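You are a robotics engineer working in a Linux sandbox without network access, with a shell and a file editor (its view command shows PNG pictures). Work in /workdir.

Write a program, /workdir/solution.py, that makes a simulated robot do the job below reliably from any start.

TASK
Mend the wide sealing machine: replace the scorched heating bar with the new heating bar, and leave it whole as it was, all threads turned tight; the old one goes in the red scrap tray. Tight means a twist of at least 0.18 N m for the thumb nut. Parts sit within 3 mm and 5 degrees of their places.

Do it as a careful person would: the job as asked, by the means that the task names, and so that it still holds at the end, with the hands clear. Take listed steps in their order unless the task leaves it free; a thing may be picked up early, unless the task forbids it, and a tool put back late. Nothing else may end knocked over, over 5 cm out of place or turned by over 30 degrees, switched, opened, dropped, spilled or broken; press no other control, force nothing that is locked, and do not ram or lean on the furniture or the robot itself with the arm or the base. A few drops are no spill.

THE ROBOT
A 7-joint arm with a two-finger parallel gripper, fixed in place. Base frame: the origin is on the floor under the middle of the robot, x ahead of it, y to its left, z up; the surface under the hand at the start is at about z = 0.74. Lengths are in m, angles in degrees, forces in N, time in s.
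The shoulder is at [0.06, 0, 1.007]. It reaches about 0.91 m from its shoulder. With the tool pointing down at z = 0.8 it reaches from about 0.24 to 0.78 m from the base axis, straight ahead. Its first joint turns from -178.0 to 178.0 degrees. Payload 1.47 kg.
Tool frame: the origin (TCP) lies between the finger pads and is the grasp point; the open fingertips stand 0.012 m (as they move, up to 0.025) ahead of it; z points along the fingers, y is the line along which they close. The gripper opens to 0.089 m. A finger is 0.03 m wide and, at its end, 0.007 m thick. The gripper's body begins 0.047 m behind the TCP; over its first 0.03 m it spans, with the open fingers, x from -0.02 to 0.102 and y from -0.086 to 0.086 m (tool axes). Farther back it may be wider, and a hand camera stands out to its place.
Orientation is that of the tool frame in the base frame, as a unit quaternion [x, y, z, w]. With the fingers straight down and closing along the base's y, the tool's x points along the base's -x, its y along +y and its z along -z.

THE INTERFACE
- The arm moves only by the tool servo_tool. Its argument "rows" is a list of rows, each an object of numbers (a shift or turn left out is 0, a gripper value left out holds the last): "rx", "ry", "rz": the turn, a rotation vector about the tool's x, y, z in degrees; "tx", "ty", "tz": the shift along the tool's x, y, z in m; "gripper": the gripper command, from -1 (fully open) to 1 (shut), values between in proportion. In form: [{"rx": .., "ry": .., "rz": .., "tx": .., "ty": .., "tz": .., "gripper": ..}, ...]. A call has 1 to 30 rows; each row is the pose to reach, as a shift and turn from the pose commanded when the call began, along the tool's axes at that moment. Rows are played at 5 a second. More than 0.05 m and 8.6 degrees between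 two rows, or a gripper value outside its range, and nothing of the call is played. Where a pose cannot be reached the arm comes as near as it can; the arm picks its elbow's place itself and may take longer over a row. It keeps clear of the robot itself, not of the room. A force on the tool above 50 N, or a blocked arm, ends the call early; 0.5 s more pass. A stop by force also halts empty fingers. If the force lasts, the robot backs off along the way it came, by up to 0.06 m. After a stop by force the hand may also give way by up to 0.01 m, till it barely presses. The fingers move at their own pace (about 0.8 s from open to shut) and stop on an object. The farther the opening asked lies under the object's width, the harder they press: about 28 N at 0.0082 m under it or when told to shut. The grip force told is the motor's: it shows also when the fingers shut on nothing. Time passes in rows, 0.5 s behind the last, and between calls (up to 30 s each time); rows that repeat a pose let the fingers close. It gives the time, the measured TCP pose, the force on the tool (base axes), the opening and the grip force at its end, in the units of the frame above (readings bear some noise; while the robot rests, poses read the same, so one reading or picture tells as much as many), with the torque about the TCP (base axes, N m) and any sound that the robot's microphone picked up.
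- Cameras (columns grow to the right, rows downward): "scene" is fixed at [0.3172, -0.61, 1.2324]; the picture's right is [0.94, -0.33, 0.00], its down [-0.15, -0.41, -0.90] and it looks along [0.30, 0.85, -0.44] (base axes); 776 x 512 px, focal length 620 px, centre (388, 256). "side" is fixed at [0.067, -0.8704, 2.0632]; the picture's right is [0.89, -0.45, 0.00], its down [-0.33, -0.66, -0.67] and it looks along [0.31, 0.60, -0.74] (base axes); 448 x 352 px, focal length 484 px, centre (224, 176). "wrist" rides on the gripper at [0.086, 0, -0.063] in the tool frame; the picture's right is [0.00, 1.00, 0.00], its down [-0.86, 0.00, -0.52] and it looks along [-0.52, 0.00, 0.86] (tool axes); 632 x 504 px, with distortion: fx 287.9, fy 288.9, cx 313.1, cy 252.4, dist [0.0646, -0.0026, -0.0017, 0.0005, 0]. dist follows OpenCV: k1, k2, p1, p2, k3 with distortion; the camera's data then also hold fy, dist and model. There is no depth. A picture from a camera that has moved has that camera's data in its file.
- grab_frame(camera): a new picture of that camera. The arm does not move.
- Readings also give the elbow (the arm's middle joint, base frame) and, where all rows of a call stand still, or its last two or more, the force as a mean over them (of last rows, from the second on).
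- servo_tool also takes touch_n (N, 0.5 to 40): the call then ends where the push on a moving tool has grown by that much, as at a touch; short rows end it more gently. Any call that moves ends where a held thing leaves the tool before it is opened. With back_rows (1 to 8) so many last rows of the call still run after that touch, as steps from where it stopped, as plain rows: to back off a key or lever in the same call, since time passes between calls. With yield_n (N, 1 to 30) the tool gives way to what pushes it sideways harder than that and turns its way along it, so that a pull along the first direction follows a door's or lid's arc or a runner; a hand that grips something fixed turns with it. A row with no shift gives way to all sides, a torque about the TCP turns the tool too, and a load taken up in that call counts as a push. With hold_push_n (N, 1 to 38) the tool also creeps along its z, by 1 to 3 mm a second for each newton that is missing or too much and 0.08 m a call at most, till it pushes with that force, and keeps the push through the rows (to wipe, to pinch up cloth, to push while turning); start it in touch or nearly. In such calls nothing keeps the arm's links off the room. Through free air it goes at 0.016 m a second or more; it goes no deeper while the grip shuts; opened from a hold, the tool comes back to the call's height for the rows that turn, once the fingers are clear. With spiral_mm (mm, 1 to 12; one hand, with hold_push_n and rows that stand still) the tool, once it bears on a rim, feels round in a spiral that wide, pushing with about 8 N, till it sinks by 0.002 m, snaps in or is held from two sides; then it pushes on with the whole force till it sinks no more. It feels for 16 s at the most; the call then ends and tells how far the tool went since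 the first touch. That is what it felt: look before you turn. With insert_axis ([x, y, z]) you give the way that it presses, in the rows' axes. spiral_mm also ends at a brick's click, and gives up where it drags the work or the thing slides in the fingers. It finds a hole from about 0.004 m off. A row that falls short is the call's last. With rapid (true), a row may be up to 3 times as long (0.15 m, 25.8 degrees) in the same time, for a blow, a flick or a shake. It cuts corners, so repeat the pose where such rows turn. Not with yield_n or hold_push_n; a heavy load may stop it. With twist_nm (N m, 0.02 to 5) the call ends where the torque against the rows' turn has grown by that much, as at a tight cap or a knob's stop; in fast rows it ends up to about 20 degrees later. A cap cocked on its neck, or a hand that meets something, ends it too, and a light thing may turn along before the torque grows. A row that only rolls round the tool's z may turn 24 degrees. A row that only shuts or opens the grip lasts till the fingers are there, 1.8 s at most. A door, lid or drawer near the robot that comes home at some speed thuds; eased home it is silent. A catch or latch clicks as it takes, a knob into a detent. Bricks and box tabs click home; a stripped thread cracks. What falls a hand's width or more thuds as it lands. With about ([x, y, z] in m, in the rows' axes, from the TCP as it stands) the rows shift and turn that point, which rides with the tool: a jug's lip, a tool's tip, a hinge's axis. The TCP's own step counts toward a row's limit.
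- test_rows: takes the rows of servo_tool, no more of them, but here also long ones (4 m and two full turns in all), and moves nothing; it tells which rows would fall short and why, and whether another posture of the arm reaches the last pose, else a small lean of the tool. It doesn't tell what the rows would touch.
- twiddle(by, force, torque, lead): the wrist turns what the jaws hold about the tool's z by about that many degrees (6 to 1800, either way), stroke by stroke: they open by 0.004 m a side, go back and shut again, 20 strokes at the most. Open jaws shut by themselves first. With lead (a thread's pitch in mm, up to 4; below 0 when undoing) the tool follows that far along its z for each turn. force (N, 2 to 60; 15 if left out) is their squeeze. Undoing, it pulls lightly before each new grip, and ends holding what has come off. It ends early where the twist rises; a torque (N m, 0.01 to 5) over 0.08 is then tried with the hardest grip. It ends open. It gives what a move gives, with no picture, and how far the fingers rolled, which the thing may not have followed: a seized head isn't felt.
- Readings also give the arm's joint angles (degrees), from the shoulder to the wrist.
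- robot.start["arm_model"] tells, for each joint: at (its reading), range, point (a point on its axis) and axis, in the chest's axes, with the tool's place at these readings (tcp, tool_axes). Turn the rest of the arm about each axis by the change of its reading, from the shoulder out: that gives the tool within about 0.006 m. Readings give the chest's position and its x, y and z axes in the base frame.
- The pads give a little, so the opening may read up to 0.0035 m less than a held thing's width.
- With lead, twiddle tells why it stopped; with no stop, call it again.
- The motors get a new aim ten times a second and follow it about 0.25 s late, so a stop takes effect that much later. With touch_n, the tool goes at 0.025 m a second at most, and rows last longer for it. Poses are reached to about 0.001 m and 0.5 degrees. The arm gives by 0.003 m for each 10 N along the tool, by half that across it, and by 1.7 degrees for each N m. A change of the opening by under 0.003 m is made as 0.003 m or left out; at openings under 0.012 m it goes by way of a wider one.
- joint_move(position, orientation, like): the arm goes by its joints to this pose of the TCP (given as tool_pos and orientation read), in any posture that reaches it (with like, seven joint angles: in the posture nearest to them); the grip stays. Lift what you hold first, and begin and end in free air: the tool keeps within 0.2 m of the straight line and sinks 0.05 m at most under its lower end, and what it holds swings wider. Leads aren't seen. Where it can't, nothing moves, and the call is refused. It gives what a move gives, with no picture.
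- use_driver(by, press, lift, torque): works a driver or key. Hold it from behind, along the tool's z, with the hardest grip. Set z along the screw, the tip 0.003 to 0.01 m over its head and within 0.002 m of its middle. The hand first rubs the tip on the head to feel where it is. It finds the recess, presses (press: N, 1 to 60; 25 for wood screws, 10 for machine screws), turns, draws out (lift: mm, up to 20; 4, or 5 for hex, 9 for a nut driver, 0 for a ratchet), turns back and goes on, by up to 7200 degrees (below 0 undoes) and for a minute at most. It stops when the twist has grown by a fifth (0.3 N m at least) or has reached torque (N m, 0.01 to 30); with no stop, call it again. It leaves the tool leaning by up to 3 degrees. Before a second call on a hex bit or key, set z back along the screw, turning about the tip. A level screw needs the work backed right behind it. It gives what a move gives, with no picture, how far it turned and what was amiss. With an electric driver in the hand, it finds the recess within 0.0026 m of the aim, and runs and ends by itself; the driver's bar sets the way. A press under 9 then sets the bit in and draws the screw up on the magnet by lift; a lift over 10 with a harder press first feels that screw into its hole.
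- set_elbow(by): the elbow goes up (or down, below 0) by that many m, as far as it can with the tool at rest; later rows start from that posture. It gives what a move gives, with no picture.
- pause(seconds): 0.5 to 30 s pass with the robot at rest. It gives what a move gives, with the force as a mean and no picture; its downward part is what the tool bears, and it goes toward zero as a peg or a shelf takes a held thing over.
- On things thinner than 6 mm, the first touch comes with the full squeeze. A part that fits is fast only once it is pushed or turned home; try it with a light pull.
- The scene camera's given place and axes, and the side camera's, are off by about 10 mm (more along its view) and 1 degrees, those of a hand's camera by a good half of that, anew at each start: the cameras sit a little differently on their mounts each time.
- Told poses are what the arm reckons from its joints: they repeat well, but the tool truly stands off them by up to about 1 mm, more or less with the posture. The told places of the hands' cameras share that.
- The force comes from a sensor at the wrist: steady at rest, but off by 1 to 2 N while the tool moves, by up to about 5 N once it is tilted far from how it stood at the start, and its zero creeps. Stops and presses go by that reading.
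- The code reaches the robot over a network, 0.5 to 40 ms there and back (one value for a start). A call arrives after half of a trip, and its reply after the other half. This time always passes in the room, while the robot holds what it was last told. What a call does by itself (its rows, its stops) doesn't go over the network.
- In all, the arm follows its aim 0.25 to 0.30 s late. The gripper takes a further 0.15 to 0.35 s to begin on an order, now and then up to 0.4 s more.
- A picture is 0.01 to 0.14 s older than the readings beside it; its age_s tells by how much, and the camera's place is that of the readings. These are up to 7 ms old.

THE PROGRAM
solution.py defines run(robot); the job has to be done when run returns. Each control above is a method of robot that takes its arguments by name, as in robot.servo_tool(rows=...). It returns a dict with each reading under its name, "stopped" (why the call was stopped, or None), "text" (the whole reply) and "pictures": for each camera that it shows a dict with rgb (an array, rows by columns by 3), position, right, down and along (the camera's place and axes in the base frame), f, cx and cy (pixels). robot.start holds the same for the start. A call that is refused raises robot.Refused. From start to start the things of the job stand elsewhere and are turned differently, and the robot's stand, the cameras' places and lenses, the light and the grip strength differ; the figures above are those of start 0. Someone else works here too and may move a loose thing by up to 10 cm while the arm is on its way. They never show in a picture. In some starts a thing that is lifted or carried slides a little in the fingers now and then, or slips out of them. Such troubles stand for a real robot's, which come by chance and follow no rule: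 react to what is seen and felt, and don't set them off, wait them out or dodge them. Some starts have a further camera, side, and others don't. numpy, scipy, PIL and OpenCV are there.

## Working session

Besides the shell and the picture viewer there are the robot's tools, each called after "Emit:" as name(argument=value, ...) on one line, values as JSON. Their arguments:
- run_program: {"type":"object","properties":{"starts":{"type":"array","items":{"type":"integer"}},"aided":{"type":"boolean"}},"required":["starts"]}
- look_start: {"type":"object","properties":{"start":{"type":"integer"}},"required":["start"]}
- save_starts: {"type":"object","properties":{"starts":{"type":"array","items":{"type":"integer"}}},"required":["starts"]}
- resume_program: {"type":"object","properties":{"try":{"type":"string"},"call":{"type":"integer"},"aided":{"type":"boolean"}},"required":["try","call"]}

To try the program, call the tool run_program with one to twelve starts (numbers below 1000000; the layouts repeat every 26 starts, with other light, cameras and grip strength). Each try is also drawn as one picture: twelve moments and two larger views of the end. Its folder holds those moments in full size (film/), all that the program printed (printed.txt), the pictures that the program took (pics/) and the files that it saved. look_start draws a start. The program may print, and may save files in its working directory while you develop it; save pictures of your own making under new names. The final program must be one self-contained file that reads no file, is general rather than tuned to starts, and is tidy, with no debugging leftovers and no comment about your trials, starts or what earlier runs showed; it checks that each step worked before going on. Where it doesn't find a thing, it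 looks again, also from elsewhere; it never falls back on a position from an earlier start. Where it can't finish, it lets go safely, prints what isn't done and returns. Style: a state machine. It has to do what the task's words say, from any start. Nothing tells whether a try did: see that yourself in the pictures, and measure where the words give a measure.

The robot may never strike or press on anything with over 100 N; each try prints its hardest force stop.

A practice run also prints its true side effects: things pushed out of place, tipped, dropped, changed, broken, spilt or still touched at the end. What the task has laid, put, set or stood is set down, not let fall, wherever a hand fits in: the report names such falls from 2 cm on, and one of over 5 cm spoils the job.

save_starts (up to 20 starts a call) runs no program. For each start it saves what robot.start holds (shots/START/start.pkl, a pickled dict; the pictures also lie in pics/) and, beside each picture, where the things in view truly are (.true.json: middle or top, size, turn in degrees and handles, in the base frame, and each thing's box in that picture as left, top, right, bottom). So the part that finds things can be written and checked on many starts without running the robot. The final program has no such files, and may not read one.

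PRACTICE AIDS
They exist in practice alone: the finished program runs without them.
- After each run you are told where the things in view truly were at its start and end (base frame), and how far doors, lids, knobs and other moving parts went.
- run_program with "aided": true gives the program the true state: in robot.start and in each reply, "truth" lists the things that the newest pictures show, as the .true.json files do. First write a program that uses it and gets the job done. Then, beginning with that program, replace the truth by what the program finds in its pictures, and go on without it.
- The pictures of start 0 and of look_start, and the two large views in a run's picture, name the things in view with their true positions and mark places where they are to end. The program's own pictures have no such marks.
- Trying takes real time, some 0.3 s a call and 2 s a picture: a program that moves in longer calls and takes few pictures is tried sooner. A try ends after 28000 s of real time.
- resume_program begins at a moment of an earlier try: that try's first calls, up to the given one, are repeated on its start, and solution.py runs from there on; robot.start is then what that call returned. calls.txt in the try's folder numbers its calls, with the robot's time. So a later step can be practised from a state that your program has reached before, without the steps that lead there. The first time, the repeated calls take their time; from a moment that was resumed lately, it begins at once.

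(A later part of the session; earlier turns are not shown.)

View /workdir/start0/pics/000_scene.png

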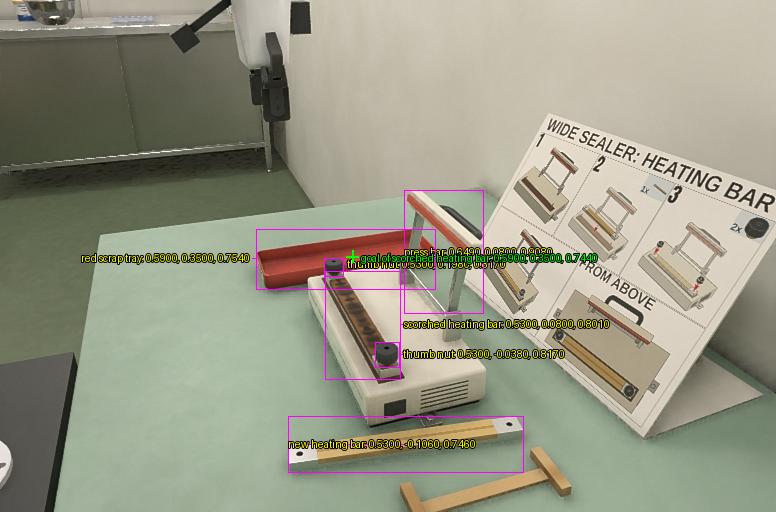

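```bash
cd /workdir && cat lg.py mv.py mont.py t2.py; ls runs; cat runs/012_start1/printed.txt | head -80; nproc
```

```text
import pickle,cv2,numpy as np,glob,importlib
import lib
from lib import *
np.set_printoptions(suppress=True,linewidth=200)
def load(run):
    return pickle.load(open(glob.glob(f'runs/{run}*/log.pkl')[0] if not run.endswith('pkl') and not glob.glob(f'runs/{run}/log.pkl') else (run if run.endswith('pkl') else f'runs/{run}/log.pkl'),'rb'))
def view(e):
    p=dict(e[2]); p['rgb']=cv2.imdecode(p['png'],1)
    return View(p,e[5],e[6])
def pose_before(L,e):
    last=None
    for x in L:
        if x is e: break
        if x[0]=='move': last=x[2]
    pos=np.array(last['tool_pos']); 
    return Pose.from_axes(pos,Rotation.from_quat(last['orientation']).as_matrix(),wrist_angle(pos,last['joint angles'][6]))
def save(v,name):
    cv2.imwrite(name,v.rgb[...,::-1].astype(np.uint8))
import sys
from lg import *
L=load(sys.argv[1]); a,b=int(sys.argv[2]),int(sys.argv[3])
for e in L:
    if a<=e[1]<=b:
        if e[0]=='move':
            r=e[2]; pos=np.array(r['tool_pos']); p=Pose.from_axes(pos,Rotation.from_quat(r['orientation']).as_matrix(),wrist_angle(pos,r['joint angles'][6]))
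            print(e[1],r['time_s'],pos,round(p.yaw,1),p.lean.round(1)[:2],'F',r['ft_force'],'T',r['ft_torque'],r['grip_width'],e[3] or '',(r['stopped'] or '')[:45])
        else:
            print(e[1],'pic',e[3][2:4],[(t['name'][:5],t['centre'],t['yaw'],t['tilt']) for t in (e[4] or []) if t['name'] in sys.argv[4:]])
import cv2,sys,numpy as np
out=sys.argv[1]; cols=int(sys.argv[2]); sc=float(sys.argv[3]); fs=sys.argv[4:]
ims=[cv2.imread(f) for f in fs]
h,w=ims[0].shape[:2]; w=int(w*sc); h=int(h*sc)
ims=[cv2.resize(i,(w,h),interpolation=cv2.INTER_AREA if sc<1 else cv2.INTER_CUBIC) for i in ims]
for i,f in zip(ims,fs): cv2.putText(i,f.split('/')[-1][:-4],(3,15),0,0.5,(0,0,255),1)
while len(ims)%cols: ims.append(np.zeros_like(ims[0]))
cv2.imwrite(out,np.vstack([np.hstack(ims[i:i+cols]) for i in range(0,len(ims),cols)]))
from lg import *
import time,lib
_mo=lib.match_outline; Q=[]
def mo(v,b):
    r=_mo(v,b); Q.append(round(float(r[1]),2)); return r
lib.match_outline=mo
for s,off in ((1,0.03),(7,0.03),(10,0.05),(6,0.06)):
    L=load(f'011_start{s}')
    for e in [e for e in L if e[0]=='pic']:
        v=view(e); p=pose_before(L,e)
        tr=[t for t in e[4] if t['name']=='new heating bar']; tr=tr and (tr[0]['centre'],tr[0]['yaw'],tr[0]['tilt'])
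        t0=time.time()
        if 'held_bar' in e[3]:
            out=[]
            for d,pit in ((0,0),(0.012,4),(-0.012,-4),(0,8),(0,-18)):
                g=Bar(p.position+p.axes@np.array([0,0,0.0175]),p.axes*[1,-1,-1]@turn_matrix([0,pit,0])); g=Bar(g.point(-off+d),g.axes)
                Q.clear(); b=fit_bar(v,g,'gold',pivot=p.position); out.append((np.round(p.axes.T@(b.centre-p.position)*1000,1),np.round(p.axes.T@b.axes[:,0]*57.3,2)[1:],(len(Q),max(Q))) if b else (0,0,(len(Q),max(Q))))
            print(s,e[1],'held',*out[0],[ (round(float(np.linalg.norm(o[0]-out[0][0])),1),o[2]) for o in out[1:]],round((time.time()-t0)/5,2))
        elif 'take_bar' in e[3] or 'locate_bar' in e[3]:
            for g in find_bars(v,np.r_[p.position[:2],0.757],0.33,'gold')[:2]:
                Q.clear(); b=fit_bar(v,g,'gold')
                if b: print(s,e[1],np.round(b.centre,4),round(heading(b.axes[:,0]),2),round(b.axes[2,0]*57.3,2),Q,tr,round(time.time()-t0,2))
                else: print('   none',max(Q),round(time.time()-t0,2))
003_start0
004_start0
005_start0
006_start0
007_start0
008_start0
009_start0
010_start0
011_start1
011_start10
011_start6
011_start7
012_start0
012_start1
012_start2
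012_start3
012_start4
012_start5
013_start0
[0 s] find_machine
[4 s] calibrate
machine at [0.5303 0.0795 0.7396], turned 0.42
[35 s] survey
      < survey call 37 new h [0.598, -0.202, 0.758] -29 t0; thumb [0.53, 0.198, 0.817] -90 t0; thumb [0.53, -0.038, 0.817] -90 t0; scorc [0.53, 0.08, 0.801] -90 t0
[42 s] next_step
[42 s] undo_nut
[165 s] park_nut
   !! 83 171.2 [0.4214, 0.0099, 0.7692] 0.0269 stopped in row 5: the force on the tool changed by as much as was asked; the commanded pose now lies on the row's line, as far along as the tool got {'stopped in row 5': "the force on the tool changed by as much as was asked; the commanded pose now lies on the row's line, as far along as the tool got"}
   !! 84 172.2 [0.4213, 0.0098, 0.7692] 0.0269 stopped in row 2: the force on the tool changed by as much as was asked; the commanded pose now lies on the row's line, as far along as the tool got {'stopped in row 2': "the force on the tool changed by as much as was asked; the commanded pose now lies on the row's line, as far along as the tool got"}
      < park_nut call 87 new h [0.598, -0.202, 0.758] -29 t0; thumb [0.53, 0.198, 0.817] -90 t0; thumb [0.421, 0.009, 0.75] -4 t0; scorc [0.53, 0.08, 0.801] -90 t0; red s [0.59, 0.35, 0.754] -90 t0
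[175 s] next_step
[175 s] undo_nut
[292 s] park_nut
   !! 132 299.6 [0.4195, 0.1491, 0.7697] 0.0269 stopped in row 5: the force on the tool changed by as much as was asked; the commanded pose now lies on the row's line, as far along as the tool got {'stopped in row 5': "the force on the tool changed by as much as was asked; the commanded pose now lies on the row's line, as far along as the tool got"}
   !! 133 300.5 [0.4195, 0.1491, 0.7697] 0.0269 stopped in row 2: the force on the tool changed by as much as was asked; the commanded pose now lies on the row's line, as far along as the tool got {'stopped in row 2': "the force on the tool changed by as much as was asked; the commanded pose now lies on the row's line, as far along as the tool got"}
      < park_nut call 136 new h [0.598, -0.202, 0.758] -29 t0; thumb [0.42, 0.15, 0.75] -114 t0; thumb [0.421, 0.009, 0.75] -4 t0; scorc [0.53, 0.08, 0.801] -90 t0; red s [0.59, 0.35, 0.754] -90 t0
[303 s] next_step
[303 s] take_old_bar
[318 s] scrap_old_bar
old in hand 0.0008977685891973273
tray (array([0.59128446, 0.35053842, 0.76758097]), array([0.9998477 , 0.01745241, 0.        ])) None
down [-0.00000435  0.00018914 -0.00034734] [-0.2  0.   3.9]
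      < scrap_old_bar call 155 new h [0.598, -0.202, 0.758] -29 t0; thumb [0.42, 0.15, 0.75] -114 t0; thumb [0.421, 0.009, 0.75] -4 t0; scorc [0.591, 0.351, 0.75] 1 t0; red s [0.59, 0.35, 0.754] -90 t0
[334 s] next_step
[334 s] take_new_bar
grip 0.03 151.8503997195494
      < take_new_bar call 167 new h [0.598, -0.202, 0.758] -28 t0; thumb [0.42, 0.15, 0.75] -114 t0; thumb [0.421, 0.009, 0.75] -4 t0; scorc [0.591, 0.351, 0.75] 1 t0
[354 s] seat_new_bar
  line up [ 0.03 -0.24 -0.23] 0.13 [0.33 0.37] 0.01
   down [ 0.2 -0.3 -4.5] [0.1 0.2 0. ] [-0.03  0.    0.  ]
   down [-0.  -0.2 -6. ] [0.  0.2 0. ] [-0.03  0.    0.01]
   down [-0.2 -0.5 -7.7] [0.  0.1 0. ] [-0.01  0.    0.  ]
   down [ 0.7  0.4 -9.2] [-0.2  0.2  0.1] [-0.02 -0.01 -0.01]
depths [0.0063 0.0063]
   !! 182 371.7 [0.5306, 0.0502, 0.8269] 0.0239 stopped in row 7: the force on the tool changed by as much as was asked; the commanded pose now lies on the row's line, as far along as the tool got {'stopped in row 7': "the force on the tool changed by as much as was asked; the commanded pose now lies on the row's line, as far along as the tool got"}
   !! 183 372.7 [0.5304, 0.0501, 0.8263] 0.0239 stopped in row 2: the force on the tool changed by as much as was asked; the commanded pose now lies on the row's line, as far along as the tool got {'stopped in row 2': "the force on the tool changed by as much as was asked; the commanded pose now lies on the row's line, as far along as the tool got"}
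seated 0.006281168378634545 [-1.  -0.4 -0.1]
      < seat_new_bar call 186 new h [0.531, 0.08, 0.801] -90 t0; thumb [0.42, 0.15, 0.75] -114 t0; thumb [0.421, 0.009, 0.75] -4 t0; scorc [0.591, 0.351, 0.75] 1 t0; red s [0.59, 0.35, 0.754] -90 t0
[376 s] next_step
[376 s] take_nut
nut in hand [ 0.65921366 -0.19135547  9.81563549] False
      < take_nut call 195 new h [0.531, 0.08, 0.801] -90 t0; thumb [0.42, 0.15, 0.75] -114 t0; thumb [0.422, 0.009, 0.75] -4 t1; scorc [0.591, 0.351, 0.75] 1 t0; red s [0.59, 0.35, 0.754] -90 t0
[385 s] start_nut
bore [335.08804237 351.20551174] [335.0374927  351.11755012]
   !! 200 393.8 [0.5297, -0.0376, 0.8422] 0.0269 stopped in row 10: it sank and bears again, or is held from two sides; the commanded pose is now the measured one {'the tool went since the first touch': [-0.0012, 0.0005, -0.0056], 'stopped in row 10': 'it sank and bears again, or is held from two sides; the commanded pose is now the measured one'}
sunk [0.00052603 0.00004098 0.00619797] stopped in row 10: it sank and bears again, or is held from two sides; the commanded pose is now the measured one
      < start_nut call 202 new h [0.531, 0.08, 0.801] -90 t0; thumb [0.42, 0.15, 0.75] -114 t0; thumb [0.53, -0.038, 0.823] -81 t0; scorc [0.591, 0.351, 0.75] 1 t0; red s [0.59, 0.35, 0.754] -90 t0
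[398 s] tighten_nut
tighten 127 False [ 0.02 -0.05  0.04] None
tighten 127 False [-0.04 -0.07  0.02] None
tighten 127 False [-0.12  0.12  0.03] None
tighten 127 False [0.03 0.24 0.04] None
tighten 127 False [-0.04  0.19  0.03] None
tighten 127 False [ 0.03 -0.02  0.03] None
tighten 127 False [-0.14  0.06  0.03] None
tighten 127 False [-0.1   0.13  0.03] None
tighten 127 False [-0.01 -0.01  0.01] None
tighten 127 False [ 0.02 -0.06  0.03] None
tighten 127 False [ 0.06 -0.04  0.  ] None
tighten 127 False [0.03 0.11 0.01] None
tighten 127 False [0.21 0.12 0.04] None
tighten 127 False [-0.16  0.01  0.04] None
tighten 127 False [0.17 0.1  0.03] None
tighten 127 False [-0.08  0.06  0.06] None
   !! 236 499.0 [0.5309, -0.0393, 0.8341] 0.0269 stopped in row 3: the torque grew by the amount asked; the commanded pose is now the measured one {'stopped in row 3': 'the torque grew by the amount asked; the commanded pose is now the measured one'}
tighten 18 False [-0.06  0.    0.01] stopped in row 3: the torque grew by the amount asked; the commanded pose is now the measured one
   !! 238 506.1 [0.5304, -0.0385, 0.8367] 0.026 stopped in row 9: the torque grew by the amount asked; the commanded pose is now the measured one {'stopped in row 9': 'the torque grew by the amount asked; the commanded pose is now the measured one'}
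tighten 14 True [-0.09  0.   -0.16] stopped in row 9: the torque grew by the amount asked; the commanded pose is now the measured one
   !! 240 513.8 [0.5304, -0.0387, 0.8351] 0.026 stopped in row 10: the torque grew by the amount asked; the commanded pose is now the measured one {'stopped in row 10': 'the torque grew by the amount asked; the commanded pose is now the measured one'}
tighten 17 True [-0.1   0.26  0.02] stopped in row 10: the torque grew by the amount asked; the commanded pose is now the measured one
      < tighten_nut call 242 new h [0.531, 0.08, 0.801] -90 t0; thumb [0.42, 0.15, 0.75] -114 t0; thumb [0.53, -0.038, 0.817] 17 t0; scorc [0.591, 0.351, 0.75] 1 t0; red s [0.59, 0.35, 0.754] -90 t0
[516 s] next_step
[516 s] take_nut
nut in hand [-0.00362835 -0.29580287  9.61253   ] False
      < take_nut call 251 new h [0.531, 0.08, 0.801] -90 t0; thumb [0.42, 0.15, 0.75] -114 t1; thumb [0.53, -0.038, 0.817] 17 t0; scorc [0.591, 0.351, 0.75] 1 t0; red s [0.59, 0.35, 0.754] -90 t0
[529 s] start_nut
bore [334.01737924 352.41257996] [333.86403983 352.47579819]
   !! 256 552.9 [0.5289, 0.1986, 0.8419] 0.0269 None {'the tool went since the first touch': [-0.0009, 0.0006, -0.0002]}
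sunk [ 0.00028663 -0.00025938  0.00629546] None
2
```

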